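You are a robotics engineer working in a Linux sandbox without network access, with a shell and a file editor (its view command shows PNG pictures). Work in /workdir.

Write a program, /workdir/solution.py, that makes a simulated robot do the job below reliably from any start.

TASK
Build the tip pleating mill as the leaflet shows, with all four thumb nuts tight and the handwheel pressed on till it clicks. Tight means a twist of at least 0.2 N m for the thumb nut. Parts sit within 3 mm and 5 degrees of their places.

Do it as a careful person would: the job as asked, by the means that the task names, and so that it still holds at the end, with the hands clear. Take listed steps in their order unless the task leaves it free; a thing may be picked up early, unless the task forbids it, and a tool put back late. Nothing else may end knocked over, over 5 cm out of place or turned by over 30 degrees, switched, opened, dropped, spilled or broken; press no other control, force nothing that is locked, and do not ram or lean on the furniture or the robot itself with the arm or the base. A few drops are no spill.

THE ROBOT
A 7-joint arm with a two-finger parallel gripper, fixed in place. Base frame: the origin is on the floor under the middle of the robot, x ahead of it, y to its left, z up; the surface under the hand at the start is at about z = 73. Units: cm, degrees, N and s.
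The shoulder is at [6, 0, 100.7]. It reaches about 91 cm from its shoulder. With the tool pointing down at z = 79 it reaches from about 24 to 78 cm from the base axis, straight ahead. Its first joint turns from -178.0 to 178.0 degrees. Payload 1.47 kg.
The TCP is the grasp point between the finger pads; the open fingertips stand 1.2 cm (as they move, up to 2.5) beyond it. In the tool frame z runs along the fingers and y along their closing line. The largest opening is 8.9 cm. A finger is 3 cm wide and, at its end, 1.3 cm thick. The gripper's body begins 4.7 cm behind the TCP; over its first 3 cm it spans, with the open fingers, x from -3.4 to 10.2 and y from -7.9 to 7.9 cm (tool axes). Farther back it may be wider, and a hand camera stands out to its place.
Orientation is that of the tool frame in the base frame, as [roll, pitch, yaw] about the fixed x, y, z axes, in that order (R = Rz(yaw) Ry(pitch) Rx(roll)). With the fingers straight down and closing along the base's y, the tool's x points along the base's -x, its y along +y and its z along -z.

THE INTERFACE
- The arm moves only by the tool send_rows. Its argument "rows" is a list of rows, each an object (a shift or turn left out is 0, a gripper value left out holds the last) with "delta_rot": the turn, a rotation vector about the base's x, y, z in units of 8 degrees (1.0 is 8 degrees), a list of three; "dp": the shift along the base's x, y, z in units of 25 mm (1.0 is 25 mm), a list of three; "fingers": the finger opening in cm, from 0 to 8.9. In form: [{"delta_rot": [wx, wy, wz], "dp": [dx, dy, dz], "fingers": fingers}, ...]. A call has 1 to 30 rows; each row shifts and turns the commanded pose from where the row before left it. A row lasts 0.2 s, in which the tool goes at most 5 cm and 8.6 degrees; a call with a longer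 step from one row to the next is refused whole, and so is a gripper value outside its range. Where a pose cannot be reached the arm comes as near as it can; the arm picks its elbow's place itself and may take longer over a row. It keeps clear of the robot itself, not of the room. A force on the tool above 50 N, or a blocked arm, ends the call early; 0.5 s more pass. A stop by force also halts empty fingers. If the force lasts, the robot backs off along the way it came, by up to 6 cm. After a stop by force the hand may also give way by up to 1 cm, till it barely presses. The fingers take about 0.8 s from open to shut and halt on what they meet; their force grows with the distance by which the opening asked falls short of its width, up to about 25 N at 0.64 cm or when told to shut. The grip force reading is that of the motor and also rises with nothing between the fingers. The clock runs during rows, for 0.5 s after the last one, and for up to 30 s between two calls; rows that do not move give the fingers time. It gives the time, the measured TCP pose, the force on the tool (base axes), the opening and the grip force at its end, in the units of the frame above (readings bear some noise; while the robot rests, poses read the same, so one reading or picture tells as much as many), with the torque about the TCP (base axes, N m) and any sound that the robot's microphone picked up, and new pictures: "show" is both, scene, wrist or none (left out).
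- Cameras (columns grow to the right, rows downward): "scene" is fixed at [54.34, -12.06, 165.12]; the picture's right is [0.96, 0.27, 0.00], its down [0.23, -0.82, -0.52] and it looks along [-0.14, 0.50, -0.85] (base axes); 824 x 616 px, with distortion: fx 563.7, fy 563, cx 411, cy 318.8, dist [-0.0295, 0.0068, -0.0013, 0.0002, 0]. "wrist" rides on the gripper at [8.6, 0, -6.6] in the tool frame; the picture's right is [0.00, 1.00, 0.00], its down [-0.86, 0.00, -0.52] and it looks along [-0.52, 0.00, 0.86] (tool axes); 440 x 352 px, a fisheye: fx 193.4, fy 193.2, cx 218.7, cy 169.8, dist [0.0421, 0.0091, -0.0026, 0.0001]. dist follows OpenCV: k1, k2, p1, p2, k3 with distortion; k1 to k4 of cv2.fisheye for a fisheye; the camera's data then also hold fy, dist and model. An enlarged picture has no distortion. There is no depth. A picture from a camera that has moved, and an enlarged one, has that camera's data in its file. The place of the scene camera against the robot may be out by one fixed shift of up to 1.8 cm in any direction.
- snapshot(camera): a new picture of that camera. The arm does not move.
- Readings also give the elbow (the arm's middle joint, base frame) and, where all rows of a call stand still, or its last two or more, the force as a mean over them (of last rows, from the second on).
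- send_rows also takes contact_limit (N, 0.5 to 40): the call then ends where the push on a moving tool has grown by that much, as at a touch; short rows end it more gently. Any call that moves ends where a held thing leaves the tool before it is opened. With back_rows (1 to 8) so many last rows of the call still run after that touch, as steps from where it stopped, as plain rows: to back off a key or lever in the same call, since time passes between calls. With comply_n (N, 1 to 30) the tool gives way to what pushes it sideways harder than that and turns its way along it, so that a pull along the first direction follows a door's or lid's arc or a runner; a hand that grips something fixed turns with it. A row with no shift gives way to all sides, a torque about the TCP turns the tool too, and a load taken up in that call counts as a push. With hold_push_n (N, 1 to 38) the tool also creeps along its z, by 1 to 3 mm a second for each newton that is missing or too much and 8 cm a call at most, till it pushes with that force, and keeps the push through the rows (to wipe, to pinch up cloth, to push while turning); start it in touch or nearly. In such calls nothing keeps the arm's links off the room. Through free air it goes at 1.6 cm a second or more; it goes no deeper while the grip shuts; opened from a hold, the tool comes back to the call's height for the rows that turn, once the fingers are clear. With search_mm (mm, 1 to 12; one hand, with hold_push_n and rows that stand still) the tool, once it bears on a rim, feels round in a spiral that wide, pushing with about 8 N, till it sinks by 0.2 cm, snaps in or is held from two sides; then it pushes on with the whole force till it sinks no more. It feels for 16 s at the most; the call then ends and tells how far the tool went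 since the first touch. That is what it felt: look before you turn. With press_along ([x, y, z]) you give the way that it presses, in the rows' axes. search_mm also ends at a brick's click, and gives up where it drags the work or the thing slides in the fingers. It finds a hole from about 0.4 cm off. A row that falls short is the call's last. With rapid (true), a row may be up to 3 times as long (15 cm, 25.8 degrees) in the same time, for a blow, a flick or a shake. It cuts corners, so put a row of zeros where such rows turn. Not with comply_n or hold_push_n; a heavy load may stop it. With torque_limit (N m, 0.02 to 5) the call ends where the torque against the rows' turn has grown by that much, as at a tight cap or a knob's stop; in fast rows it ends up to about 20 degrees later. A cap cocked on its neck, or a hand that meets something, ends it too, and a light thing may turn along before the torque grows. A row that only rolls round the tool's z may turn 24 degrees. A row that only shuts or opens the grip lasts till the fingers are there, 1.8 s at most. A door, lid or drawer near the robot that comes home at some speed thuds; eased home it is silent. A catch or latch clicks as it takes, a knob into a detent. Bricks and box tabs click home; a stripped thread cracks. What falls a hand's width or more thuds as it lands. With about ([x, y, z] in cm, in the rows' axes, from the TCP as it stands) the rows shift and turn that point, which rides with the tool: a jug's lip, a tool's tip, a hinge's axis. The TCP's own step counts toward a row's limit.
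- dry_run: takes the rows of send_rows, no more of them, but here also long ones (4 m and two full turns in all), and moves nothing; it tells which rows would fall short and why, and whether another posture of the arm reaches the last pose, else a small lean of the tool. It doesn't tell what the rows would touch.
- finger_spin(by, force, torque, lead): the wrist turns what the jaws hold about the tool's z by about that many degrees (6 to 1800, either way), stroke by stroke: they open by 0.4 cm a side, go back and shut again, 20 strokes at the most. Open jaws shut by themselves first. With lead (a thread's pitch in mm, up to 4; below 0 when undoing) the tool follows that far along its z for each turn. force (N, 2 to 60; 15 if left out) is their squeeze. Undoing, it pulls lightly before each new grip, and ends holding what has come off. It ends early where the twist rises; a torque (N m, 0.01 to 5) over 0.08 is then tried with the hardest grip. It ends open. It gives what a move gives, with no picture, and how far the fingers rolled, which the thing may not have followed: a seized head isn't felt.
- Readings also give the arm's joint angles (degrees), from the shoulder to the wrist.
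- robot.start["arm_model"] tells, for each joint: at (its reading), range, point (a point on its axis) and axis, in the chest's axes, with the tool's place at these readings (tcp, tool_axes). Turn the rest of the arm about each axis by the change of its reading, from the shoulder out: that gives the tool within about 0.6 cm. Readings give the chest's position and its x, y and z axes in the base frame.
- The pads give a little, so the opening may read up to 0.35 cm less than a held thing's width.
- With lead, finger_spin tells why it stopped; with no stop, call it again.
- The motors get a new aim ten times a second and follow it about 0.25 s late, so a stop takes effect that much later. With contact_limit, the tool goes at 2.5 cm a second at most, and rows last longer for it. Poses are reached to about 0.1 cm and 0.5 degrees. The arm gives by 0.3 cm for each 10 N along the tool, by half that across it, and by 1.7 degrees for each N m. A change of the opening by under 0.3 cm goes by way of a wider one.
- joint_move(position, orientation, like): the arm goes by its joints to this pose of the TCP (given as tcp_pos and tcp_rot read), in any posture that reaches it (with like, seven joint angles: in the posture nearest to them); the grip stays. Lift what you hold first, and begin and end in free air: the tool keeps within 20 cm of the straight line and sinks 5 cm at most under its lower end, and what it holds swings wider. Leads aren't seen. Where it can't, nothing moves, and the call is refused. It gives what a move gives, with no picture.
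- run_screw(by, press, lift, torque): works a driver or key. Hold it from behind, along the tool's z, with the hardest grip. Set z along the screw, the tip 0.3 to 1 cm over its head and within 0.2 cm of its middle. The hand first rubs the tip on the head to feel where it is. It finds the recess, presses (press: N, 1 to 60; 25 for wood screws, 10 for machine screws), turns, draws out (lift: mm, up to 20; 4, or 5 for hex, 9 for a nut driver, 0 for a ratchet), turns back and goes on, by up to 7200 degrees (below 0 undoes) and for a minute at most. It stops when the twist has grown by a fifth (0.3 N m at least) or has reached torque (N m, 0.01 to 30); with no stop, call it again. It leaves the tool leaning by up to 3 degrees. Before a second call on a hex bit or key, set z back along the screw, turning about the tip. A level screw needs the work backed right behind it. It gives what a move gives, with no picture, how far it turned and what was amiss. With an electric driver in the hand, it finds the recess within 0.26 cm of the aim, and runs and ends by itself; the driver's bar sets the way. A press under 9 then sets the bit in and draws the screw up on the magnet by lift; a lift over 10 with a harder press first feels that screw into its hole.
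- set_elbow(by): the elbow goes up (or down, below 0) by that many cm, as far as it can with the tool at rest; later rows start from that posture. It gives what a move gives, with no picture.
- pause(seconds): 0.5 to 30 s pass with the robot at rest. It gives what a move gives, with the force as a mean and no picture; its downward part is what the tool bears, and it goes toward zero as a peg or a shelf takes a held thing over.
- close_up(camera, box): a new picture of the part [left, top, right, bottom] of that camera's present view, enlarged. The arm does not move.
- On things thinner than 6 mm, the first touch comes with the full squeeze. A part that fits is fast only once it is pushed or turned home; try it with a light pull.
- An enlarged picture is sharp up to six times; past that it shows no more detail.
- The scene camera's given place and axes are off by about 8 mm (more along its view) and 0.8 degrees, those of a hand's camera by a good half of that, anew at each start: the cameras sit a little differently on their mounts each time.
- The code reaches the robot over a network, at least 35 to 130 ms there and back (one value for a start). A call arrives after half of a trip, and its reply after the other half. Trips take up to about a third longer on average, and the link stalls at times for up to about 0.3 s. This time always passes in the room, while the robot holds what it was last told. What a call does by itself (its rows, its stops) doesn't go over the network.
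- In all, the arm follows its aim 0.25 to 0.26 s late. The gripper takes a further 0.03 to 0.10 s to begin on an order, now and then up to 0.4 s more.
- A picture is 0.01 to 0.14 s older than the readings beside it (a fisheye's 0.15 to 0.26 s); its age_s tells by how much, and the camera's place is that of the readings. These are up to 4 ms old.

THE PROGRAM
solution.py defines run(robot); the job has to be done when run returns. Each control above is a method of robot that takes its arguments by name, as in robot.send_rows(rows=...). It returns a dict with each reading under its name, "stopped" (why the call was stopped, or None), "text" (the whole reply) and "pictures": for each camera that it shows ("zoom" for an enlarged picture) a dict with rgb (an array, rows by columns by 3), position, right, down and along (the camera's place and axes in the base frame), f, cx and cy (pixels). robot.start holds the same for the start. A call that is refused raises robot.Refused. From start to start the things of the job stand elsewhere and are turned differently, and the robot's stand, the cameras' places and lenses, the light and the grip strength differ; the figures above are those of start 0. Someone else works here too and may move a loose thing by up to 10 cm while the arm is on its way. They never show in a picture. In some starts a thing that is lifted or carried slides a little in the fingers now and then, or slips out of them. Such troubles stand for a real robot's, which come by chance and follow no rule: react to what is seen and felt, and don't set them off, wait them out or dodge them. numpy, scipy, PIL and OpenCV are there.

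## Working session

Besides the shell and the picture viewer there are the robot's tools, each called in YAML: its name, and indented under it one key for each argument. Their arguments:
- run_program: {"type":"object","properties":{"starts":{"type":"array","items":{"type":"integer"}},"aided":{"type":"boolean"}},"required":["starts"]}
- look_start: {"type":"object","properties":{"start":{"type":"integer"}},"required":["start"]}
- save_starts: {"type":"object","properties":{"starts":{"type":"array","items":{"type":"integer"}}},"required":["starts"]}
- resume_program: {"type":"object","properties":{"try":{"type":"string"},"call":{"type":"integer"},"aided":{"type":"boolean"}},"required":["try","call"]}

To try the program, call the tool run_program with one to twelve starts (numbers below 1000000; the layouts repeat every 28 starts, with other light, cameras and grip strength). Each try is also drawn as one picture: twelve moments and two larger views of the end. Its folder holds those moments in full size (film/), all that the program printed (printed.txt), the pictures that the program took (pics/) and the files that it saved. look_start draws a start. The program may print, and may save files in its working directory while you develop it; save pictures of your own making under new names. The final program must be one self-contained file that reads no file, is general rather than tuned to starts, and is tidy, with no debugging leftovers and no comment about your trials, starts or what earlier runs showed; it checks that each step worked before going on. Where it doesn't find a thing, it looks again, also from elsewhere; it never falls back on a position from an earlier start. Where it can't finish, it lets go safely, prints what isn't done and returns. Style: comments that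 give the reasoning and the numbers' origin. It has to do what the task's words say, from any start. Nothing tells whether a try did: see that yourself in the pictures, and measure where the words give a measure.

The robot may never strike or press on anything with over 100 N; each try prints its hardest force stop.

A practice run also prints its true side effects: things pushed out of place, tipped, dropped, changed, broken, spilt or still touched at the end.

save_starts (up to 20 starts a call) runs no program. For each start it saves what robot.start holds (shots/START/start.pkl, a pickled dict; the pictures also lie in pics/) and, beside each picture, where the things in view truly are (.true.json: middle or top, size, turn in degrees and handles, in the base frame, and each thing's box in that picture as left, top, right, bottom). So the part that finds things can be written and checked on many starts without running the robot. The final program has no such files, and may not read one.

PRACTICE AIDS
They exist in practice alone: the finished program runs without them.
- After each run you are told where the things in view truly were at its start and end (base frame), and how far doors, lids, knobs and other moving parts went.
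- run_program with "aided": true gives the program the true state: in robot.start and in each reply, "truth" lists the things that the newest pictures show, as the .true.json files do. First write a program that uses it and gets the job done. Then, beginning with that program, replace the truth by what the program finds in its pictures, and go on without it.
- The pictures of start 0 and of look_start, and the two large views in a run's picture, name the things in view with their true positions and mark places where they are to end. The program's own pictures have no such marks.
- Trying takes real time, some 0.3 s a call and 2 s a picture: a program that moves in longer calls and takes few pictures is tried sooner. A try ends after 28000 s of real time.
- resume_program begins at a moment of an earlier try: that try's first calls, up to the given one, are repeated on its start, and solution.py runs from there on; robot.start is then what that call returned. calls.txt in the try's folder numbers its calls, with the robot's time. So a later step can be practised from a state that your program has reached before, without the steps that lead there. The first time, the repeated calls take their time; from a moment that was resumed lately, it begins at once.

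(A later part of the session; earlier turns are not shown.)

run_program:
  starts: [62,63,64,65,66,67,68,69,70,71]
  aided: true

```text
start 62: the program ran to its end; ended at 1108 s after 284 calls; force stops 0; side effects: none; picture: runs/023_start62/film.png
truly, at the start (base frame, cm): brown bearing block middle [24.4, 33.3, 73.7], turned -5.0 degrees; brown bearing block middle [34.1, 60.6, 73.7], turned -125.0 degrees; white bearing block middle [31.4, 53.8, 74.5], turned -92.0 degrees; white bearing block middle [12.9, 51.6, 74.5], turned -55.0 degrees; blue bearing block middle [28.6, 65.4, 74.0], turned 127.0 degrees; blue bearing block middle [34.5, 41.3, 74.0], turned -10.0 degrees; steel roller middle [65.4, 19.9, 75.3], turned 43.0 degrees; brass roller middle [68.7, 25.1, 75.3], turned 43.0 degrees; feed guide middle [45.6, 13.9, 74.0], turned -129.0 degrees; catch tray middle [26.9, 44.3, 74.5], turned 38.0 degrees; handwheel middle [76.5, 15.5, 76.3], turned -137.0 degrees; thumb nut middle [65.5, 37.8, 73.7], turned -175.0 degrees; thumb nut middle [49.5, 20.0, 73.7], turned 164.0 degrees; thumb nut middle [30.6, 25.8, 73.7], turned 24.0 degrees; thumb nut middle [54.4, 28.2, 73.7], turned -70.0 degrees; roller board middle [69.0, 20.6, 73.6], turned -47.0 degrees
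truly, at the end (base frame, cm): brown bearing block middle [39.9, 36.4, 77.3], turned -45.0 degrees; brown bearing block middle [47.8, 28.6, 77.3], turned -45.0 degrees; white bearing block middle [39.9, 36.5, 79.6], turned 135.0 degrees; white bearing block middle [47.8, 28.6, 79.6], turned -45.0 degrees; blue bearing block middle [47.8, 28.6, 82.1], turned 135.0 degrees; blue bearing block middle [39.8, 36.5, 82.1], turned -45.0 degrees; steel roller middle [44.9, 31.5, 78.1], turned 46.0 degrees; brass roller middle [43.9, 32.5, 81.1], turned 45.0 degrees; feed guide middle [45.6, 13.9, 74.0], turned -129.0 degrees; catch tray middle [26.9, 44.3, 74.5], turned 38.0 degrees; handwheel middle [76.5, 15.5, 76.3], turned -137.0 degrees; thumb nut middle [65.5, 37.8, 73.7], turned -175.0 degrees; thumb nut middle [37.9, 34.5, 83.8], turned 64.0 degrees; thumb nut middle [41.9, 38.5, 83.8], turned -8.0 degrees; thumb nut middle [49.8, 30.6, 83.8], turned -102.0 degrees
Not done: a thumb nut would not go into its place. Still to fit: thumb nut, handwheel, catch tray, feed guide
[275] GO FAILED [ 3.99  7.29 16.65] [11.95 18.25  9.85] [-132.6, -73.7, 106.5, 26.9, -110.8, -93.9, 170.5]
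[276] GO FAILED [ 4.19  7.41 16.46] [11.95 18.25  9.85] [-134.4, -74.4, 106.6, 23.5, -110.1, -94.2, 175.2]
[277] GO FAILED [ 4.38  7.41 16.53] [11.95 18.25  9.85] [-131.8, -73.7, 104.8, 29.0, -109.5, -93.5, 175.8]
[278] GO FAILED [ 4.45  7.47 16.53] [11.95 18.25  9.85] [-130.5, -73.2, 104.7, 32.2, -109.7, -92.7, 175.7]
[279] GO FAILED [ 4.45  7.46 16.52] [11.95 18.25  9.85] [-129.5, -74.8, 97.8, 33.4, -103.3, -94.5, 175.6]
[280] GO FAILED [ 4.58  7.43 16.51] [11.95 18.25  9.85] [-129.4, -74.8, 97.8, 33.9, -103.3, -94.4, 176.2]
[281] GO FAILED [ 4.62  7.41 16.42] [11.95 18.25  9.85] [-127.3, -74.3, 97.6, 38.3, -103.6, -93.4, 175.5]
[282] GO FAILED [ 4.64  7.4  16.58] [11.95 18.25  9.85] [-127.4, -74.3, 97.4, 38.1, -103.5, -93.6, 176.4]
steps 11 calls 284 real 1444 cpu 178

start 63: the program ran to its end; ended at 1194 s after 275 calls; force stops 0; side effects: none; picture: runs/023_start63/film.png
truly, at the start (base frame, cm): brown bearing block middle [32.5, 15.1, 73.7], turned -139.0 degrees; brown bearing block middle [21.8, 32.8, 73.7], turned 47.0 degrees; white bearing block middle [9.6, 39.0, 74.5], turned 156.0 degrees; white bearing block middle [20.2, 48.4, 74.5], turned 44.0 degrees; blue bearing block middle [45.9, 46.9, 74.0], turned -61.0 degrees; blue bearing block middle [6.9, 52.8, 74.0], turned 26.0 degrees; steel roller middle [63.4, 15.6, 75.3], turned 41.0 degrees; brass roller middle [66.9, 20.7, 75.3], turned 41.0 degrees; feed guide middle [63.7, -3.4, 74.0], turned -75.0 degrees; catch tray middle [26.6, 56.0, 74.5], turned -141.0 degrees; handwheel middle [74.3, 10.8, 76.3], turned -139.0 degrees; thumb nut middle [41.2, 10.8, 73.7], turned 140.0 degrees; thumb nut middle [51.9, 5.9, 73.7], turned -24.0 degrees; thumb nut middle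 [30.4, 39.9, 73.7], turned -26.0 degrees; thumb nut middle [67.9, 31.2, 73.7], turned -149.0 degrees; roller board middle [67.0, 16.1, 73.6], turned -49.0 degrees
truly, at the end (base frame, cm): brown bearing block middle [44.3, 25.0, 77.3], turned 135.0 degrees; brown bearing block middle [36.4, 33.0, 77.3], turned 135.0 degrees; white bearing block middle [44.3, 25.0, 79.6], turned 135.0 degrees; white bearing block middle [36.4, 33.0, 79.6], turned -45.0 degrees; blue bearing block middle [36.4, 33.0, 82.1], turned -45.0 degrees; blue bearing block middle [44.3, 25.0, 82.1], turned -45.0 degrees; steel roller middle [41.3, 28.0, 78.1], turned 45.0 degrees; brass roller middle [40.3, 29.1, 81.1], turned 45.0 degrees; feed guide middle [36.0, 24.6, 80.0], turned -45.0 degrees; catch tray middle [45.4, 34.0, 75.7], turned 135.0 degrees; handwheel middle [47.1, 22.2, 78.1], turned -136.0 degrees; thumb nut middle [46.2, 27.0, 83.8], turned 48.0 degrees; thumb nut middle [34.4, 31.0, 83.8], turned -15.0 degrees; thumb nut middle [38.3, 34.9, 83.8], turned -10.0 degrees; thumb nut middle [42.3, 23.1, 83.8], turned -163.0 degrees
[13] survey scene 14 missing ['thumb nut'] 7.3s
[13] survey wrist +thumb[-15.   1.] missing - 1.3s
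[83] hold white block SLID sup 0.41/0.76 d [-0.09 -0.01  0.72] rot -0.4 true-est [0.07 0.06 0.04] tilt 0
[99] hold brass roller SLID sup 0.74/0.74 d [ 0.   -0.01  0.34] rot 0.0 true-est [-0.06  0.06  0.12] tilt 90
[106] confirm brass roller True 2 sup 0.53 [-0.05 -0.   -0.14] true-est [-0.03  0.13  0.  ] tilt 90
steps 15 calls 275 real 1449 cpu 85

start 64: the program ran to its end; ended at 1186 s after 288 calls; force stops 0; side effects: none; picture: runs/023_start64/film.png
truly, at the start (base frame, cm): brown bearing block middle [22.9, 41.8, 73.7], turned -130.0 degrees; brown bearing block middle [30.8, 75.1, 73.7], turned -138.0 degrees; white bearing block middle [42.4, 57.4, 74.5], turned -92.0 degrees; white bearing block middle [33.4, 51.9, 74.5], turned 169.0 degrees; blue bearing block middle [27.6, 58.2, 74.0], turned -78.0 degrees; blue bearing block middle [6.4, 60.6, 74.0], turned 121.0 degrees; steel roller middle [61.6, 20.0, 75.3], turned 49.0 degrees; brass roller middle [64.4, 25.5, 75.3], turned 49.0 degrees; feed guide middle [57.2, 9.9, 74.0], turned -11.0 degrees; catch tray middle [18.3, 51.4, 74.5], turned 170.0 degrees; handwheel middle [73.2, 16.7, 76.3], turned -131.0 degrees; thumb nut middle [46.1, 19.0, 73.7], turned -15.0 degrees; thumb nut middle [31.9, 30.1, 73.7], turned 15.0 degrees; thumb nut middle [25.3, 47.9, 73.7], turned 65.0 degrees; thumb nut middle [78.6, 22.6, 73.7], turned -174.0 degrees
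truly, at the end (base frame, cm): brown bearing block middle [39.9, 43.6, 77.3], turned -45.0 degrees; brown bearing block middle [47.8, 35.6, 77.3], turned -45.0 degrees; white bearing block middle [47.8, 35.6, 79.6], turned -45.0 degrees; white bearing block middle [39.8, 43.6, 79.6], turned 135.0 degrees; blue bearing block middle [39.8, 43.6, 82.1], turned -45.0 degrees; blue bearing block middle [47.7, 35.6, 82.1], turned 135.0 degrees; steel roller middle [44.8, 38.6, 78.1], turned 45.0 degrees; brass roller middle [43.8, 39.6, 81.1], turned 45.0 degrees; feed guide middle [39.4, 35.2, 80.0], turned -45.0 degrees; catch tray middle [49.0, 44.8, 75.7], turned 135.0 degrees; handwheel middle [50.6, 32.9, 78.1], turned -135.0 degrees; thumb nut middle [49.8, 37.6, 83.8], turned -36.0 degrees; thumb nut middle [37.9, 41.6, 83.8], turned 17.0 degrees; thumb nut middle [41.9, 45.5, 83.8], turned 38.0 degrees; thumb nut middle [45.8, 33.7, 83.8], turned -172.0 degrees

steps 15 calls 288 real 1465 cpu 96

start 65: the program ran to its end; ended at 1231 s after 297 calls; force stops 0; side effects: none; picture: runs/023_start65/film.png
truly, at the start (base frame, cm): brown bearing block middle [30.8, 43.6, 73.7], turned -49.0 degrees; brown bearing block middle [24.2, 54.3, 73.7], turned -28.0 degrees; white bearing block middle [20.0, 40.5, 74.5], turned -81.0 degrees; white bearing block middle [42.0, 53.1, 74.5], turned 56.0 degrees; blue bearing block middle [35.7, 59.6, 74.0], turned 141.0 degrees; blue bearing block middle [29.9, 71.3, 74.0], turned 116.0 degrees; steel roller middle [59.9, 22.6, 75.3], turned 34.0 degrees; brass roller middle [64.0, 27.2, 75.3], turned 34.0 degrees; feed guide middle [64.5, 0.3, 74.0], turned -8.0 degrees; catch tray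 middle [24.4, 31.9, 74.5], turned 123.0 degrees; handwheel middle [70.2, 16.5, 76.3], turned -146.0 degrees; thumb nut middle [56.2, 12.2, 73.7], turned -43.0 degrees; thumb nut middle [34.6, 39.0, 73.7], turned 163.0 degrees; thumb nut middle [44.9, 17.5, 73.7], turned -102.0 degrees; thumb nut middle [80.8, 28.1, 73.7], turned 2.0 degrees; roller board middle [63.5, 22.7, 73.6], turned -56.0 degrees
truly, at the end (base frame, cm): brown bearing block middle [39.8, 36.5, 77.3], turned -45.0 degrees; brown bearing block middle [47.8, 28.6, 77.3], turned -45.0 degrees; white bearing block middle [47.8, 28.6, 79.6], turned -45.0 degrees; white bearing block middle [39.8, 36.4, 79.6], turned -45.0 degrees; blue bearing block middle [39.8, 36.5, 82.1], turned 135.0 degrees; blue bearing block middle [47.8, 28.6, 82.1], turned 135.0 degrees; steel roller middle [44.8, 31.5, 78.1], turned 45.0 degrees; brass roller middle [43.8, 32.5, 81.1], turned 45.0 degrees; feed guide middle [39.5, 28.1, 80.0], turned -45.0 degrees; catch tray middle [48.8, 37.6, 75.7], turned 135.0 degrees; handwheel middle [50.6, 25.8, 78.1], turned -135.0 degrees; thumb nut middle [37.9, 34.5, 83.8], turned -74.0 degrees; thumb nut middle [41.9, 38.5, 83.8], turned 138.0 degrees; thumb nut middle [49.8, 30.6, 83.8], turned -128.0 degrees; thumb nut middle [45.8, 26.6, 83.8], turned -34.0 degrees
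[43] survey wrist thumb[32. 25.]>[29. 23.] missing - 1.1s
[99] confirm brass roller True 2 sup 0.50 [ 0.05  0.03 -0.08] true-est [0.04 0.03 0.  ] tilt 90
[101] survey wrist blue [-39.  18.]>[-37.  18.] missing - 0.7s
[208] survey wrist feed [40. -8.]>[37. -8.] missing - 0.4s
[267] SLIP feed guide [ 3.57 -6.86 18.8 ] o 0.0
[271] survey wrist +feed [19. -6.] missing - 2.7s
[280] make_out feed guide sup 0.60/0.60 4 [19.  -6.1  0. ] rest 0 tilt 0 true-est [ 0.01  0.04 -0.04] tilt 0
[290] hold feed guide SLID sup 0.68/0.71 d [-0.02 -0.01  0.31] rot 0.0 true-est [0.07 0.   0.21] tilt 2
steps 15 calls 297 real 1508 cpu 123

start 66: the program ran to its end; ended at 1221 s after 288 calls; force stops 0; side effects: none; picture: runs/023_start66/film.png
truly, at the start (base frame, cm): brown bearing block middle [54.3, 47.6, 73.7], turned -159.0 degrees; brown bearing block middle [27.2, 69.5, 73.7], turned -95.0 degrees; white bearing block middle [21.5, 42.0, 74.5], turned -12.0 degrees; white bearing block middle [30.9, 42.7, 74.5], turned -35.0 degrees; blue bearing block middle [21.9, 55.5, 74.0], turned -89.0 degrees; blue bearing block middle [15.3, 69.1, 74.0], turned 89.0 degrees; steel roller middle [57.1, 22.9, 75.3], turned 53.0 degrees; brass roller middle [59.4, 28.6, 75.3], turned 53.0 degrees; feed guide middle [68.9, 3.4, 74.0], turned 64.0 degrees; catch tray middle [38.1, 53.6, 74.5], turned -168.0 degrees; handwheel middle [68.8, 20.6, 76.3], turned -127.0 degrees; thumb nut middle [52.9, 15.4, 73.7], turned -37.0 degrees; thumb nut middle [55.0, 9.2, 73.7], turned -170.0 degrees; thumb nut middle [47.7, 18.1, 73.7], turned 149.0 degrees; thumb nut middle [63.1, 37.5, 73.7], turned 158.0 degrees
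truly, at the end (base frame, cm): brown bearing block middle [36.4, 40.1, 77.3], turned 135.0 degrees; brown bearing block middle [44.3, 32.1, 77.3], turned -45.0 degrees; white bearing block middle [44.3, 32.2, 79.6], turned -45.0 degrees; white bearing block middle [36.4, 40.1, 79.6], turned -45.0 degrees; blue bearing block middle [36.4, 40.1, 82.1], turned -45.0 degrees; blue bearing block middle [44.3, 32.1, 82.1], turned 135.0 degrees; steel roller middle [41.5, 35.0, 78.1], turned 45.0 degrees; brass roller middle [40.4, 36.1, 81.1], turned 45.0 degrees; feed guide middle [35.9, 31.8, 80.0], turned -45.0 degrees; catch tray middle [45.5, 41.3, 75.7], turned 135.0 degrees; handwheel middle [47.2, 29.2, 78.1], turned -135.0 degrees; thumb nut middle [34.4, 38.0, 83.8], turned -22.0 degrees; thumb nut middle [42.3, 30.1, 83.8], turned -176.0 degrees; thumb nut middle [46.2, 34.1, 83.8], turned 82.0 degrees; thumb nut middle [38.3, 42.0, 83.8], turned 163.0 degrees

steps 15 calls 288 real 1570 cpu 100

start 67: the program ran to its end; ended at 1152 s after 273 calls; force stops 0; side effects: none; picture: runs/023_start67/film.png
truly, at the start (base frame, cm): brown bearing block middle [33.0, 34.6, 73.7], turned 51.0 degrees; brown bearing block middle [34.8, 42.6, 73.7], turned 32.0 degrees; white bearing block middle [19.2, 48.9, 74.5], turned -107.0 degrees; white bearing block middle [57.8, 37.7, 74.5], turned -158.0 degrees; blue bearing block middle [49.5, 38.7, 74.0], turned -132.0 degrees; blue bearing block middle [20.7, 33.4, 74.0], turned 89.0 degrees; steel roller middle [66.8, 10.9, 75.3], turned 45.0 degrees; brass roller middle [69.9, 16.2, 75.3], turned 45.0 degrees; feed guide middle [65.1, -4.3, 74.0], turned 134.0 degrees; catch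 tray middle [41.2, 53.8, 74.5], turned 168.0 degrees; handwheel middle [78.1, 6.9, 76.3], turned -135.0 degrees; thumb nut middle [59.0, 7.0, 73.7], turned 40.0 degrees; thumb nut middle [65.3, 26.9, 73.7], turned 136.0 degrees; thumb nut middle [66.8, -13.7, 73.7], turned 167.0 degrees; thumb nut middle [39.2, 9.9, 73.7], turned -94.0 degrees
truly, at the end (base frame, cm): brown bearing block middle [43.5, 25.9, 77.3], turned 135.0 degrees; brown bearing block middle [51.3, 18.0, 77.3], turned -45.0 degrees; white bearing block middle [51.4, 17.9, 79.6], turned -45.0 degrees; white bearing block middle [43.5, 25.9, 79.6], turned 135.0 degrees; blue bearing block middle [43.5, 25.8, 82.1], turned -45.0 degrees; blue bearing block middle [51.4, 18.0, 82.1], turned 135.0 degrees; steel roller middle [48.5, 20.8, 78.1], turned 45.0 degrees; brass roller middle [47.4, 21.8, 81.1], turned 45.0 degrees; feed guide middle [43.0, 17.6, 80.0], turned -46.0 degrees; catch tray middle [52.5, 27.1, 75.7], turned 135.0 degrees; handwheel middle [54.2, 15.0, 78.1], turned -135.0 degrees; thumb nut middle [53.3, 20.0, 83.8], turned 67.0 degrees; thumb nut middle [41.4, 23.9, 83.8], turned 52.0 degrees; thumb nut middle [49.4, 16.0, 83.8], turned 121.0 degrees; thumb nut middle [45.4, 27.9, 83.8], turned -135.0 degrees
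[13] survey wrist catch[-28.  19.]>[-27.  18.] missing - 1.2s
[15] survey wrist white[-40.  -1.]>[-39.  -1.] missing - 1.1s
[97] hold brass roller SLID sup 0.70/0.70 d [0.   0.01 0.31] rot -0.0 true-est [ 0.01 -0.05  0.22] tilt 90
[232] felt handwheel [': [-0.74, 0.82, -0.08]'] stopped in row 5: it sank and bears agai
[245] hold catch tray SLID sup 0.60/0.62 d [ 0.23 -0.02 -0.15] rot -0.0 true-est [-0.14 -0.2  -0.19] tilt 0
[251] felt catch tray [': [-0.02, 0.33, -0.61]'] stopped in row 5: it sank and bears agai
steps 15 calls 273 real 1477 cpu 89

start 68: the program ran to its end; ended at 1172 s after 267 calls; force stops 0; side effects: none; picture: runs/023_start68/film.png
truly, at the start (base frame, cm): brown bearing block middle [40.7, 51.8, 73.7], turned 62.0 degrees; brown bearing block middle [48.2, 40.5, 73.7], turned 125.0 degrees; white bearing block middle [26.3, 33.6, 74.5], turned 129.0 degrees; white bearing block middle [22.1, 37.4, 74.5], turned 103.0 degrees; blue bearing block middle [32.9, 40.8, 74.0], turned -80.0 degrees; blue bearing block middle [29.3, 28.0, 74.0], turned -44.0 degrees; steel roller middle [66.8, 10.9, 75.3], turned 45.0 degrees; brass roller middle [69.9, 16.2, 75.3], turned 45.0 degrees; feed guide middle [73.4, -9.5, 74.0], turned 169.0 degrees; catch tray middle [24.2, 51.5, 74.5], turned -3.0 degrees; handwheel middle [78.1, 6.9, 76.3], turned -135.0 degrees; thumb nut middle [62.9, 25.7, 73.7], turned -167.0 degrees; thumb nut middle [55.2, 9.5, 73.7], turned 29.0 degrees; thumb nut middle [56.2, 2.0, 73.7], turned -153.0 degrees; thumb nut middle [49.5, 7.4, 73.7], turned -160.0 degrees; roller board middle [70.4, 11.7, 73.6], turned -45.0 degrees
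truly, at the end (base frame, cm): brown bearing block middle [51.4, 18.0, 77.3], turned 135.0 degrees; brown bearing block middle [43.5, 25.9, 77.3], turned 135.0 degrees; white bearing block middle [43.4, 25.9, 79.6], turned 135.0 degrees; white bearing block middle [51.3, 18.0, 79.6], turned 135.0 degrees; blue bearing block middle [51.4, 18.0, 82.1], turned -45.0 degrees; blue bearing block middle [43.4, 25.8, 82.1], turned -45.0 degrees; steel roller middle [48.5, 20.9, 78.1], turned 45.0 degrees; brass roller middle [47.3, 22.0, 81.1], turned 45.0 degrees; feed guide middle [42.9, 17.6, 80.0], turned -45.0 degrees; catch tray middle [52.4, 27.0, 75.7], turned -45.0 degrees; handwheel middle [54.2, 15.2, 78.1], turned -135.0 degrees; thumb nut middle [45.4, 27.9, 83.8], turned 170.0 degrees; thumb nut middle [53.3, 20.0, 83.8], turned -22.0 degrees; thumb nut middle [49.4, 16.0, 83.8], turned 153.0 degrees; thumb nut middle [41.4, 23.9, 83.8], turned 177.0 degrees
[43] felt brown block [' [-0.06, -0.03, -7.65]'] stopped in row 5: it sank and bears agai
steps 15 calls 267 real 1467 cpu 88

start 69: the program ran to its end; ended at 1270 s after 318 calls; force stops 0; side effects: none; picture: runs/023_start69/film.png
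truly, at the start (base frame, cm): brown bearing block middle [27.6, 41.9, 73.7], turned 176.0 degrees; brown bearing block middle [18.4, 53.1, 73.7], turned -2.0 degrees; white bearing block middle [37.2, 75.5, 74.5], turned 142.0 degrees; white bearing block middle [33.1, 54.2, 74.5], turned -169.0 degrees; blue bearing block middle [43.9, 64.4, 74.0], turned -75.0 degrees; blue bearing block middle [51.3, 59.6, 74.0], turned -133.0 degrees; steel roller middle [61.3, 27.4, 75.3], turned 47.0 degrees; brass roller middle [64.3, 32.8, 75.3], turned 47.0 degrees; feed guide middle [63.7, 10.2, 74.0], turned -170.0 degrees; catch tray middle [25.3, 62.3, 74.5], turned 1.0 degrees; handwheel middle [72.8, 23.7, 76.3], turned -133.0 degrees; thumb nut middle [59.7, 19.4, 73.7], turned 158.0 degrees; thumb nut middle [75.0, 10.4, 73.7], turned -116.0 degrees; thumb nut middle [58.2, 60.7, 73.7], turned -56.0 degrees; thumb nut middle [50.0, 23.9, 73.7], turned 4.0 degrees
truly, at the end (base frame, cm): brown bearing block middle [43.5, 47.1, 77.3], turned 135.0 degrees; brown bearing block middle [51.4, 39.2, 77.3], turned -45.0 degrees; white bearing block middle [51.4, 39.1, 79.6], turned 135.0 degrees; white bearing block middle [43.4, 47.1, 79.6], turned 135.0 degrees; blue bearing block middle [51.3, 39.1, 82.1], turned -45.0 degrees; blue bearing block middle [43.4, 47.1, 82.1], turned -45.0 degrees; steel roller middle [48.4, 42.1, 78.1], turned 45.0 degrees; brass roller middle [47.5, 43.0, 81.1], turned 45.0 degrees; feed guide middle [43.0, 38.8, 80.0], turned -45.0 degrees; catch tray middle [52.5, 48.2, 75.7], turned -45.0 degrees; handwheel middle [54.2, 36.4, 78.1], turned -135.0 degrees; thumb nut middle [41.4, 45.1, 83.8], turned 147.0 degrees; thumb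 nut middle [49.3, 37.2, 83.8], turned -122.0 degrees; thumb nut middle [45.4, 49.1, 83.8], turned -112.0 degrees; thumb nut middle [53.3, 41.2, 83.8], turned 9.0 degrees
[14] survey wrist thumb[27. -8.]>[25. -8.] missing - 1.3s
[37] take brown block False o 3.07 J7 -10/-11 off [0.02 0.05 6.56]
[39] survey wrist brown[-28. -13.]>[-34. -12.] missing - 1.4s
[39] examine brown block False
[54] make_out brown block sup 0.63/0.63 4 [-34.3 -11.8   0. ] rest 0 tilt 0 true-est [ 0.    0.02 -0.05] tilt 0
[54] examine brown block False
[204] survey wrist feed [ 37. -12.]>[ 35. -12.] missing - 0.4s
[248] survey wrist thumb[45. -3.]>[43. -4.] missing - 0.4s
steps 15 calls 318 real 1581 cpu 125

start 70: the program ran to its end; ended at 313 s after 143 calls; force stops 0; side effects: none; picture: runs/023_start70/film.png
truly, at the start (base frame, cm): brown bearing block middle [27.1, 49.3, 73.7], turned 60.0 degrees; brown bearing block middle [49.8, 48.4, 73.7], turned 68.0 degrees; white bearing block middle [39.6, 54.4, 74.5], turned -172.0 degrees; white bearing block middle [59.3, 45.1, 74.5], turned -56.0 degrees; blue bearing block middle [32.6, 33.4, 74.0], turned 86.0 degrees; blue bearing block middle [35.1, 45.9, 74.0], turned -26.0 degrees; steel roller middle [66.8, 17.9, 75.3], turned 45.0 degrees; brass roller middle [69.9, 23.3, 75.3], turned 45.0 degrees; feed guide middle [52.1, 13.7, 74.0], turned 68.0 degrees; catch tray middle [35.3, 20.9, 74.5], turned 137.0 degrees; handwheel middle [78.1, 14.0, 76.3], turned -135.0 degrees; thumb nut middle [79.3, 24.4, 73.7], turned 93.0 degrees; thumb nut middle [40.2, 14.9, 73.7], turned 14.0 degrees; thumb nut middle [59.8, -0.1, 73.7], turned -7.0 degrees; thumb nut middle [76.2, 2.8, 73.7], turned 129.0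 degrees
truly, at the end (base frame, cm): brown bearing block middle [51.4, 25.1, 77.3], turned 135.0 degrees; brown bearing block middle [43.4, 33.0, 77.3], turned 135.0 degrees; white bearing block middle [39.6, 54.4, 74.5], turned -172.0 degrees; white bearing block middle [59.3, 45.1, 74.5], turned -56.0 degrees; blue bearing block middle [32.6, 33.4, 74.0], turned 86.0 degrees; blue bearing block middle [35.1, 45.9, 74.0], turned -26.0 degrees; steel roller middle [66.8, 17.9, 75.3], turned 45.0 degrees; brass roller middle [69.9, 23.3, 75.3], turned 45.0 degrees; feed guide middle [52.1, 13.7, 74.0], turned 68.0 degrees; catch tray middle [35.3, 20.9, 74.5], turned 137.0 degrees; handwheel middle [78.1, 14.0, 76.3], turned -135.0 degrees; thumb nut middle [79.3, 24.4, 73.7], turned 93.0 degrees; thumb nut middle [40.2, 14.9, 73.7], turned 14.0 degrees; thumb nut middle [59.8, -0.1, 73.7], turned -7.0 degrees; thumb nut middle [76.2, 2.8, 73.7], turned 129.0 degrees
Not done: a steel roller would not go into its place. Still to fit: steel roller, white block, white block, brass roller, blue block, blue block, thumb nut, thumb nut, thumb nut, thumb nut, handwheel, catch tray, feed guide
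[133] survey wrist missing ['steel roller', 'thumb nut'] 1.2s
[134] survey scene +steel[21.  6.] +thumb[27. 20.] missing - 1.7s
[136] survey wrist -steel[21.  6.] -thumb[ 29. -12.] -thumb[27. 20.] missing ['steel roller', 'thumb nut', 'thumb nut'] 
[136] examine steel roller False
[138] survey wrist missing ['steel roller', 'thumb nut', 'thumb nut'] 0.8s
[139] survey scene +steel[20.  6.] +thumb[ 30. -12.] +thumb[27. 20.] missing - 1.8s
[141] survey wrist -steel[20.  6.] -thumb[ 30. -12.] -thumb[27. 20.] missing ['steel roller', 'thumb nut', 'thumb nut'] 
[141] examine steel roller False
steps 2 calls 143 real 533 cpu 119

start 71: the program ran to its end; ended at 1279 s after 317 calls; force stops 0; side effects: none; picture: runs/023_start71/film.png
truly, at the start (base frame, cm): brown bearing block middle [57.7, 49.6, 73.7], turned -152.0 degrees; brown bearing block middle [44.5, 61.8, 73.7], turned -60.0 degrees; white bearing block middle [33.2, 49.0, 74.5], turned -157.0 degrees; white bearing block middle [37.6, 38.5, 74.5], turned -35.0 degrees; blue bearing block middle [20.4, 51.7, 74.0], turned 126.0 degrees; blue bearing block middle [49.2, 55.7, 74.0], turned -132.0 degrees; steel roller middle [72.9, 15.7, 75.3], turned 58.0 degrees; brass roller middle [74.7, 21.6, 75.3], turned 58.0 degrees; feed guide middle [63.1, 6.3, 74.0], turned -91.0 degrees; catch tray middle [28.8, 40.6, 74.5], turned -127.0 degrees; handwheel middle [84.8, 14.3, 76.3], turned -122.0 degrees; thumb nut middle [55.1, 20.8, 73.7], turned -98.0 degrees; thumb nut middle [67.7, 34.2, 73.7], turned -155.0 degrees; thumb nut middle [87.6, 26.1, 73.7], turned 47.0 degrees; thumb nut middle [53.1, 15.0, 73.7], turned 82.0 degrees
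truly, at the end (base frame, cm): brown bearing block middle [46.9, 36.5, 77.3], turned -45.0 degrees; brown bearing block middle [54.9, 28.6, 77.3], turned -45.0 degrees; white bearing block middle [54.9, 28.5, 79.6], turned 135.0 degrees; white bearing block middle [47.0, 36.5, 79.6], turned -45.0 degrees; blue bearing block middle [54.9, 28.5, 82.1], turned 135.0 degrees; blue bearing block middle [47.0, 36.5, 82.1], turned -45.0 degrees; steel roller middle [51.9, 31.5, 78.1], turned 45.0 degrees; brass roller middle [50.9, 32.6, 81.1], turned 45.0 degrees; feed guide middle [46.5, 28.2, 80.0], turned -46.0 degrees; catch tray middle [56.0, 37.6, 75.7], turned -45.0 degrees; handwheel middle [57.7, 25.8, 78.1], turned -135.0 degrees; thumb nut middle [48.9, 38.5, 83.8], turned -117.0 degrees; thumb nut middle [56.8, 30.6, 83.8], turned -177.0 degrees; thumb nut middle [52.9, 26.6, 83.8], turned 38.0 degrees; thumb nut middle [45.0, 34.5, 83.8], turned 47.0 degrees
[24] hold brown block SLID sup 0.70/0.70 d [-0.01  0.    0.17] rot -0.0 true-est [-0.02 -0.    0.02] tilt 0
[118] confirm blue block True 2 sup 0.64 [-0.03  0.02 -0.04] true-est [ 0.06 -0.04  0.  ] tilt 0
[139] take thumb nut False o 3.84 J7 40/53 off [-0.03 -0.1   6.47]
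[154] make_out thumb nut sup 0.68/0.68 4 [11.3 -5.2  0. ] rest 0 tilt 0 true-est [-0.03 -0.07 -0.05] tilt 0
[154] examine thumb nut False
steps 15 calls 317 real 1579 cpu 139
```

```bash
cd /workdir && tail -60 runs/023_start62/log.txt | cut -c1-260
```

```text
[263 1071s]     send_rows ['out of reach, approached as far as the arm can: row 1 (row 1: joint 6 at its end (1 is at the shoulder); short'] F [0.0, -0.1, 0.2] o 3.82
[263 1072s] !! GO FAILED [ 2.08  6.16 16.11] [11.95 18.25  9.85] [-131.3, -73.8, 110.5, 26.5, -115.1, -95.7, 143.1]
[263 1072s] plan thumb nut  [11.5 19.   0. ] direct w2.6 lean 0 spin -137 slack 2.8 cost 7.0 (0.5s)
[264 1072s]     send_rows ['out of reach, approached as far as the arm can: row 3 (row 3: joint 6 at its end (1 is at the shoulder); short'] F [0.7, 0.6, 0.0] o 3.82
[264 1074s] !! GO FAILED [ 2.34  6.29 16.36] [11.95 18.25  9.85] [-134.4, -74.0, 115.9, 20.9, -119.3, -95.7, 149.7]
[264 1074s] plan thumb nut  [11.5 19.   0. ] direct w2.6 lean 0 spin -137 slack 2.8 cost 6.9 (0.5s)
[265 1074s]     send_rows ['out of reach, approached as far as the arm can: row 3 (row 3: joint 6 at its end (1 is at the shoulder); short'] F [-0.1, 0.0, -0.1] o 3.82
[265 1075s] !! GO FAILED [ 2.5   6.36 16.34] [11.95 18.25  9.85] [-133.0, -73.3, 114.7, 24.0, -118.8, -95.0, 151.5]
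[265 1075s] plan thumb nut  [11.5 19.   0. ] direct w2.6 lean 0 spin -137 slack 2.8 cost 6.9 (0.6s)
[266 1075s]     send_rows ['out of reach, approached as far as the arm can: row 3 (row 3: joint 6 at its end (1 is at the shoulder); short'] F [-0.2, 0.4, -0.2] o 3.82
[266 1077s] !! GO FAILED [ 2.68  6.44 16.46] [11.95 18.25  9.85] [-133.5, -73.2, 115.1, 23.6, -118.8, -94.9, 152.8]
[266 1077s] plan thumb nut  [11.5 19.   0. ] direct w2.6 lean 0 spin -137 slack 2.8 cost 6.9 (0.6s)
[267 1077s]     send_rows ['out of reach, approached as far as the arm can: row 3 (row 3: joint 6 at its end (1 is at the shoulder); short'] F [-0.4, -0.2, -0.2] o 3.82
[267 1079s] !! GO FAILED [ 2.73  6.46 16.43] [11.95 18.25  9.85] [-133.0, -73.1, 114.5, 24.8, -118.4, -94.6, 153.5]
[267 1079s] plan thumb nut  [11.5 19.   0. ] direct w2.6 lean 0 spin -137 slack 2.8 cost 6.9 (0.5s)
[268 1079s]     send_rows ['out of reach, approached as far as the arm can: row 3 (row 3: joint 6 at its end (1 is at the shoulder); short'] F [0.3, -0.1, 0.0] o 3.82
[268 1081s] !! GO FAILED [ 2.8   6.57 16.55] [11.95 18.25  9.85] [-132.6, -72.9, 114.0, 25.2, -118.4, -94.3, 154.7]
[268 1081s] plan thumb nut  [11.5 19.   0. ] direct w2.6 lean 0 spin -137 slack 2.8 cost 6.9 (0.5s)
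[269 1081s]     send_rows ['out of reach, approached as far as the arm can: row 3 (row 3: joint 6 at its end (1 is at the shoulder); short'] F [-0.5, -0.1, -0.1] o 3.87
[269 1082s] !! GO FAILED [ 3.04  6.59 16.41] [11.95 18.25  9.85] [-132.6, -73.2, 112.5, 25.8, -116.7, -94.4, 157.3]
[269 1082s] plan thumb nut  [11.5 19.   0. ] direct w2.6 lean 0 spin -137 slack 2.8 cost 6.9 (0.5s)
[270 1082s]     send_rows ['out of reach, approached as far as the arm can: row 3 (row 3: joint 6 at its end (1 is at the shoulder); short'] F [0.0, -0.6, -0.1] o 3.84
[270 1084s] !! GO FAILED [ 3.23  6.69 16.51] [11.95 18.25  9.85] [-131.8, -72.7, 111.4, 28.1, -115.8, -94.0, 158.2]
[270 1084s] plan thumb nut  [11.5 19.   0. ] direct w2.6 lean 0 spin -137 slack 2.8 cost 6.9 (0.5s)
[271 1084s]     send_rows ['out of reach, approached as far as the arm can: row 3 (row 3: joint 6 at its end (1 is at the shoulder); short'] F [0.5, 0.5, 0.5] o 3.84
[271 1086s] !! GO FAILED [ 3.48  6.83 16.54] [11.95 18.25  9.85] [-131.9, -73.0, 110.1, 27.5, -114.9, -93.9, 161.7]
[271 1086s] plan thumb nut  [11.5 19.   0. ] direct w2.6 lean 0 spin -137 slack 2.8 cost 6.9 (0.5s)
[272 1086s]     send_rows ['out of reach, approached as far as the arm can: row 3 (row 3: joint 6 at its end (1 is at the shoulder); short'] F [0.2, 0.0, -0.6] o 3.84
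[272 1088s] !! GO FAILED [ 3.52  6.99 16.58] [11.95 18.25  9.85] [-131.4, -72.6, 110.0, 29.0, -114.8, -93.3, 162.9]
[272 1088s] plan thumb nut  [11.5 19.   0. ] direct w2.6 lean 0 spin -137 slack 2.8 cost 6.9 (0.4s)
[273 1088s]     send_rows ['out of reach, approached as far as the arm can: row 3 (row 3: joint 6 at its end (1 is at the shoulder); short'] F [-0.4, -0.3, -0.1] o 3.84
[273 1089s] !! GO FAILED [ 3.63  7.06 16.69] [11.95 18.25  9.85] [-131.5, -72.6, 109.6, 29.0, -114.2, -93.3, 164.9]
[273 1089s] plan thumb nut  [11.5 19.   0. ] direct w2.6 lean 0 spin -137 slack 2.8 cost 6.8 (0.5s)
[274 1089s]     send_rows ['out of reach, approached as far as the arm can: row 3 (row 3: joint 6 at its end (1 is at the shoulder); short'] F [0.8, -0.1, -1.3] o 3.84
[274 1091s] !! GO FAILED [ 3.82  7.1  16.73] [11.95 18.25  9.85] [-131.4, -73.2, 106.8, 29.1, -111.6, -93.9, 166.2]
[274 1091s] plan thumb nut  [11.5 19.   0. ] direct w2.6 lean 0 spin -137 slack 2.8 cost 6.8 (0.5s)
[275 1091s]     send_rows ['out of reach, approached as far as the arm can: row 3 (row 3: joint 6 at its end (1 is at the shoulder); short'] F [-0.1, 0.4, -0.4] o 3.86
[275 1092s] !! GO FAILED [ 3.99  7.29 16.65] [11.95 18.25  9.85] [-132.6, -73.7, 106.5, 26.9, -110.8, -93.9, 170.5]
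[275 1092s] plan thumb nut  [11.5 19.   0. ] direct w2.6 lean 0 spin -137 slack 2.8 cost 6.8 (0.4s)
[276 1092s]     send_rows ['out of reach, approached as far as the arm can: row 3 (row 3: joint 6, 7 at its end (1 is at the shoulder); sh'] F [0.4, -1.3, -1.0] o 3.85
[276 1094s] !! GO FAILED [ 4.19  7.41 16.46] [11.95 18.25  9.85] [-134.4, -74.4, 106.6, 23.5, -110.1, -94.2, 175.2]
[276 1094s] plan thumb nut  [11.5 19.   0. ] direct w2.6 lean 0 spin -137 slack 2.8 cost 6.8 (0.5s)
[277 1094s]     send_rows ['out of reach, approached as far as the arm can: row 3 (row 3: joint 6, 7 at its end (1 is at the shoulder); sh'] F [0.6, 0.1, -0.5] o 3.85
[277 1096s] !! GO FAILED [ 4.38  7.41 16.53] [11.95 18.25  9.85] [-131.8, -73.7, 104.8, 29.0, -109.5, -93.5, 175.8]
[277 1096s] plan thumb nut  [11.5 19.   0. ] direct w2.6 lean 0 spin -137 slack 2.8 cost 6.8 (0.5s)
[278 1096s]     send_rows ['out of reach, approached as far as the arm can: row 3 (row 3: joint 6, 7 at its end (1 is at the shoulder); sh'] F [-0.1, 0.2, 1.4] o 3.85
[278 1098s] !! GO FAILED [ 4.45  7.47 16.53] [11.95 18.25  9.85] [-130.5, -73.2, 104.7, 32.2, -109.7, -92.7, 175.7]
[278 1098s] plan thumb nut  [11.5 19.   0. ] direct w2.6 lean 0 spin -137 slack 2.8 cost 6.8 (0.4s)
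[279 1098s]     send_rows ['out of reach, approached as far as the arm can: row 3 (row 3: joint 6, 7 at its end (1 is at the shoulder); sh'] F [-0.3, -0.6, -0.7] o 3.89
[279 1099s] !! GO FAILED [ 4.45  7.46 16.52] [11.95 18.25  9.85] [-129.5, -74.8, 97.8, 33.4, -103.3, -94.5, 175.6]
[279 1099s] plan thumb nut  [11.5 19.   0. ] direct w2.6 lean 0 spin -137 slack 2.8 cost 6.8 (0.4s)
[280 1099s]     send_rows ['out of reach, approached as far as the arm can: row 3 (row 3: joint 6, 7 at its end (1 is at the shoulder); sh'] F [-0.1, 0.6, 0.1] o 3.85
[280 1101s] !! GO FAILED [ 4.58  7.43 16.51] [11.95 18.25  9.85] [-129.4, -74.8, 97.8, 33.9, -103.3, -94.4, 176.2]
[280 1101s] plan thumb nut  [11.5 19.   0. ] direct w2.6 lean 0 spin -137 slack 2.8 cost 6.8 (0.6s)
[281 1101s]     send_rows ['out of reach, approached as far as the arm can: row 3 (row 3: joint 6, 7 at its end (1 is at the shoulder); sh'] F [0.3, 0.3, -0.2] o 3.85
[281 1103s] !! GO FAILED [ 4.62  7.41 16.42] [11.95 18.25  9.85] [-127.3, -74.3, 97.6, 38.3, -103.6, -93.4, 175.5]
[281 1103s] plan thumb nut  [11.5 19.   0. ] direct w2.6 lean 0 spin -137 slack 2.8 cost 6.8 (0.5s)
[282 1103s]     send_rows ['out of reach, approached as far as the arm can: row 3 (row 3: joint 6, 7 at its end (1 is at the shoulder); sh'] F [0.8, 0.6, 0.8] o 3.85
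[282 1104s] !! GO FAILED [ 4.64  7.4  16.58] [11.95 18.25  9.85] [-127.4, -74.3, 97.4, 38.1, -103.5, -93.6, 176.4]
[283 1104s]     send_rows ['out of reach, approached as far as the arm can: row 1 (row 1: joint 6, 7 at its end (1 is at the shoulder); sh'] F [-0.5, 0.2, -0.3] o 3.85
```

```bash
cd /workdir && cat runs/023_start70/log.txt | cut -c1-260 | head -110
```

```text
[12 23s] calib base [47.32 28.96 72.97] -44.97 mount [-0.   -0.56 -1.03] [0.24 0.2  0.14] sup 0.56
[12 23s] calib base [48.15 28.05 73.53] 135.42 mount [ 1.41  0.87 -1.17] [ 0.5  -1.09 -0.67] sup 0.12
[12 23s] survey scene 15 missing - 7.7s
[12 23s] !! survey wrist -steel[21.  6.] -white[-3. 20.] missing ['steel roller', 'white block'] 1.7s
[12 23s] !! survey wrist -white[-24.  12.] -blue [-14.  -7.] missing ['steel roller', 'white block', 'white block', 'blue block'] 2.0s
[12 23s] !! survey wrist missing ['steel roller', 'white block', 'white block', 'blue block'] 1.6s
[12 23s] !! survey wrist missing ['steel roller', 'white block', 'white block', 'blue block'] 1.3s
[14 44s] !! survey wrist +blue [-14.  -7.] missing ['steel roller', 'white block', 'white block'] 2.1s
[15 44s] !! survey scene +steel[21.  6.] +white[-24.  12.] +white[-3. 20.] missing - 2.2s
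[15 44s] plan brown block  [-11.9  15.5   0. ] direct w1.8 lean 0 spin -70 slack 7.2 cost 3.6 (0.6s)
[18 54s] examine brown block True sup 0.74 rest 0 tilt 0 moved [-0.11 -0.04  0.  ] true-est [ 0.08  0.06 -0.05] tilt 0
[18 54s] plan brown block  [-12.   15.4   0. ] direct w1.8 lean 0 spin -70 slack 7.3 cost 3.5 (0.4s)
[21 61s] grip brown block  sup 0.77/0.76 d [ 0.06  0.   -0.1 ] rot 0.0 true-est [ 0.08 -0.05  0.05] tilt 0
[22 64s] take brown block True o 1.78 J7 86/70 off [0.02 0.07 1.98]
[24 68s] hold brown block  sup 0.79/0.79 d [-0.  0. -0.] rot -0.0 true-est [ 0.07  0.01 -0.08] tilt 0
[26 70s]     send_rows ['stopped in row 30: the force on the tool changed by as much as was asked; the commanded pose now lies on the r'] F [-0.4, -1.1, -0.4] o 1.78
[26 78s] push brown block True short -0.01 F [-0.4 -1.1 -0.4]
[29 82s] confirm brown block True 1 sup 0.76 [ 0.03  0.03 -0.05] true-est [ 0.04  0.08 -0.05] tilt 0
[29 82s] plan brown block  [-28.8  -0.    0. ] direct w1.8 lean 0 spin -97 slack 18.9 cost 3.9 (0.5s)
[32 87s] examine brown block True sup 0.73 rest 0 tilt 0 moved [ 0.21 -0.06  0.  ] true-est [-0.    0.05 -0.05] tilt 0
[32 87s] plan brown block  [-28.6   0.1   0. ] direct w1.8 lean 0 spin -97 slack 18.9 cost 3.5 (0.4s)
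[35 94s] grip brown block  sup 0.74/0.74 d [ 0.02  0.   -0.06] rot -0.0 true-est [0.   0.04 0.05] tilt 0
[36 96s] take brown block True o 1.81 J7 116/96 off [-0.07  0.12  2.12]
[38 100s] hold brown block  sup 0.78/0.78 d [-0.  0. -0.] rot -0.0 true-est [0.07 0.02 0.03] tilt 0
[40 110s] push brown block True short -0.01 F [ 1.6  0.4 -0.4]
[43 113s] confirm brown block True 1 sup 0.75 [0.09 0.09 0.02] true-est [ 0.12  0.1  -0.05] tilt 0
[43 113s] plan steel roller  [20.5  6.2  2.2] direct w3.0 lean 0 spin 113 slack 9.4 cost 1.8 (0.5s)
[45 118s]     set_elbow ['out of reach, approached as far as the arm can: row 1'] F [-0.2, -0.5, -0.6] o 4.26
[45 120s] elbow [31.4, -4.16, 116.02] > [27.6, 6.16, 120.59] [15.4, 38.9, 2.6, 83.4, -2.0, 57.9, -111.8] 1.5999999999999943
[46 120s] !! survey wrist -steel[21.  6.] -thumb[ 29. -12.] -thumb[26. 19.] -thumb[39.  2.] missing ['steel roller', 'thumb nut', 'thumb nut', 'thumb nut'] 1.1s
[46 120s] !! examine steel roller False
[48 124s] !! survey wrist missing ['steel roller', 'thumb nut', 'thumb nut', 'thumb nut'] 1.0s
[49 124s] !! survey scene +steel[21.  6.] +thumb[ 30. -12.] +thumb[40.  2.] +thumb[27. 20.] missing - 1.7s
[49 124s] plan steel roller  [20.5  6.2  2.2] direct w3.0 lean 0 spin 113 slack 9.4 cost 1.4 (0.3s)
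[51 130s] !! survey wrist -steel[21.  6.] -thumb[40.  2.] -thumb[27. 20.] missing ['steel roller', 'thumb nut', 'thumb nut'] 1.3s
[51 130s] !! examine steel roller False
[53 133s] !! survey wrist missing ['steel roller', 'thumb nut', 'thumb nut'] 0.8s
[54 133s] !! survey scene +steel[20.  6.] +thumb[  5. -15.] +thumb[40.  2.] missing - 1.5s
[54 133s] plan steel roller  [20.3  6.1  2.2] direct w3.0 lean 0 spin 120 slack 9.6 cost 2.0 (0.5s)
[56 139s] !! survey wrist -steel[20.  6.] missing ['steel roller'] 1.3s
[56 139s] !! examine steel roller False
[58 143s] !! survey wrist -thumb[40.  2.] missing ['steel roller', 'thumb nut'] 1.0s
[59 143s] !! survey scene +steel[20.  6.] +thumb[27. 20.] missing - 1.7s
[59 143s] plan steel roller  [20.3  6.1  2.2] direct w3.0 lean 0 spin 119 slack 9.6 cost 2.0 (0.5s)
[61 149s] !! survey wrist -steel[20.  6.] -thumb[ 29. -12.] -thumb[27. 20.] missing ['steel roller', 'thumb nut', 'thumb nut'] 1.0s
[61 149s] !! examine steel roller False
[63 152s] !! survey wrist +thumb[ 29. -12.] missing ['steel roller', 'thumb nut'] 1.1s
[64 152s] !! survey scene +steel[21.  6.] +thumb[27. 20.] missing - 1.7s
[64 152s] plan steel roller  [20.5  6.2  2.2] direct w3.0 lean 0 spin 113 slack 9.4 cost 1.4 (0.3s)
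[66 158s] !! survey wrist -steel[21.  6.] -thumb[27. 20.] missing ['steel roller', 'thumb nut'] 1.3s
[66 158s] !! examine steel roller False
[68 162s] !! survey wrist missing ['steel roller', 'thumb nut'] 1.0s
[69 162s] !! survey scene +steel[21.  6.] +thumb[27. 20.] missing - 1.6s
[69 162s] plan steel roller  [20.5  6.2  2.2] direct w3.0 lean 0 spin 113 slack 9.4 cost 1.4 (0.3s)
[71 168s] !! survey wrist -steel[21.  6.] -thumb[ 29. -12.] -thumb[27. 20.] missing ['steel roller', 'thumb nut', 'thumb nut'] 1.0s
[71 168s] !! examine steel roller False
[73 171s] !! survey wrist missing ['steel roller', 'thumb nut', 'thumb nut'] 0.9s
[74 171s] !! survey scene +steel[21.  6.] +thumb[ 30. -12.] +thumb[40.  2.] missing - 1.5s
[74 171s] plan steel roller  [20.5  6.2  2.2] direct w3.0 lean 0 spin 113 slack 9.4 cost 1.4 (0.4s)
[76 177s] !! survey wrist -steel[21.  6.] missing ['steel roller'] 1.3s
[76 177s] !! examine steel roller False
[78 181s] !! survey wrist -thumb[39.  2.] missing ['steel roller', 'thumb nut'] 1.0s
[79 181s] !! survey scene +steel[21.  6.] +thumb[40.  2.] missing - 1.7s
[79 181s] plan steel roller  [20.5  6.2  2.2] direct w3.0 lean 0 spin 113 slack 9.4 cost 1.4 (0.4s)
[81 186s] !! survey wrist -steel[21.  6.] -thumb[40.  2.] missing ['steel roller', 'thumb nut'] 1.2s
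[81 186s] !! examine steel roller False
[83 190s] !! survey wrist +thumb[26. 19.] missing ['steel roller'] 1.3s
[84 190s] !! survey scene +steel[21.  6.] missing - 1.4s
[84 190s] plan steel roller  [20.5  6.2  2.2] direct w3.0 lean 0 spin 113 slack 9.4 cost 1.4 (0.3s)
[86 196s] !! survey wrist -steel[21.  6.] -thumb[ 29. -12.] -thumb[26. 19.] missing ['steel roller', 'thumb nut', 'thumb nut'] 1.1s
[86 196s] !! examine steel roller False
[88 200s] !! survey wrist missing ['steel roller', 'thumb nut', 'thumb nut'] 0.8s
[89 200s] !! survey scene +steel[21.  6.] +thumb[ 30. -12.] +thumb[27. 20.] missing - 1.6s
[89 200s] plan steel roller  [20.5  6.2  2.2] direct w3.0 lean 0 spin 113 slack 9.4 cost 1.4 (0.4s)
[91 205s] !! survey wrist -steel[21.  6.] -thumb[27. 20.] missing ['steel roller', 'thumb nut'] 1.1s
[91 205s] !! examine steel roller False
[93 209s] !! survey wrist missing ['steel roller', 'thumb nut'] 0.9s
[94 209s] !! survey scene +steel[21.  6.] +thumb[27. 20.] missing - 1.5s
[94 209s] plan steel roller  [20.5  6.2  2.2] direct w3.0 lean 0 spin 113 slack 9.4 cost 1.4 (0.3s)
[96 214s] !! survey wrist -steel[21.  6.] -thumb[27. 20.] missing ['steel roller', 'thumb nut'] 1.0s
[96 214s] !! examine steel roller False
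[98 218s] !! survey wrist missing ['steel roller', 'thumb nut'] 1.0s
[99 218s] !! survey scene +steel[20.  6.] +thumb[27. 20.] missing - 1.7s
[99 218s] plan steel roller  [20.3  6.1  2.2] direct w3.0 lean 0 spin 120 slack 9.6 cost 2.0 (0.4s)
[101 224s] !! survey wrist -steel[20.  6.] -thumb[27. 20.] missing ['steel roller', 'thumb nut'] 1.6s
[101 224s] !! examine steel roller False
[103 228s] !! survey wrist missing ['steel roller', 'thumb nut'] 1.0s
[104 228s] !! survey scene +steel[20.  6.] +thumb[27. 20.] missing - 1.7s
[104 228s] plan steel roller  [20.3  6.1  2.2] direct w3.0 lean 0 spin 120 slack 9.6 cost 2.0 (0.6s)
[106 234s] !! survey wrist -steel[20.  6.] -thumb[27. 20.] missing ['steel roller', 'thumb nut'] 1.5s
[106 234s] !! examine steel roller False
[108 238s] !! survey wrist missing ['steel roller', 'thumb nut'] 1.2s
[109 238s] !! survey scene +steel[20.  6.] +thumb[27. 20.] missing - 1.6s
[109 238s] plan steel roller  [20.3  6.1  2.2] direct w3.0 lean 0 spin 120 slack 9.6 cost 2.0 (0.5s)
[111 244s] !! survey wrist -steel[20.  6.] -thumb[ 29. -12.] -thumb[27. 20.] missing ['steel roller', 'thumb nut', 'thumb nut'] 1.0s
[111 244s] !! examine steel roller False
[113 248s] !! survey wrist missing ['steel roller', 'thumb nut', 'thumb nut'] 0.9s
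[114 248s] !! survey scene +steel[21.  6.] +thumb[ 30. -12.] +thumb[27. 20.] missing - 1.6s
[114 248s] plan steel roller  [20.5  6.2  2.2] direct w3.0 lean 0 spin 113 slack 9.4 cost 1.4 (0.4s)
[116 253s] !! survey wrist -steel[21.  6.] -thumb[ 30. -12.] -thumb[27. 20.] missing ['steel roller', 'thumb nut', 'thumb nut'] 0.9s
[116 253s] !! examine steel roller False
[118 257s] !! survey wrist +thumb[ 29. -12.] missing ['steel roller', 'thumb nut'] 1.2s
[119 257s] !! survey scene +steel[21.  6.] +thumb[40.  2.] missing - 1.7s
[119 257s] plan steel roller  [20.5  6.2  2.2] direct w3.0 lean 0 spin 113 slack 9.4 cost 1.4 (0.3s)
[121 263s] !! survey wrist -steel[21.  6.] -thumb[ 29. -12.] -thumb[40.  2.] missing ['steel roller', 'thumb nut', 'thumb nut'] 1.0s
[121 263s] !! examine steel roller False
[123 267s] !! survey wrist missing ['steel roller', 'thumb nut', 'thumb nut'] 0.8s
[124 267s] !! survey scene +steel[21.  6.] +thumb[ 30. -12.] +thumb[40.  2.] missing - 1.7s
[124 267s] plan steel roller  [20.5  6.2  2.2] direct w3.0 lean 0 spin 113 slack 9.4 cost 1.4 (0.4s)
[126 272s] !! survey wrist -steel[21.  6.] -thumb[ 30. -12.] missing ['steel roller', 'thumb nut'] 1.0s
```

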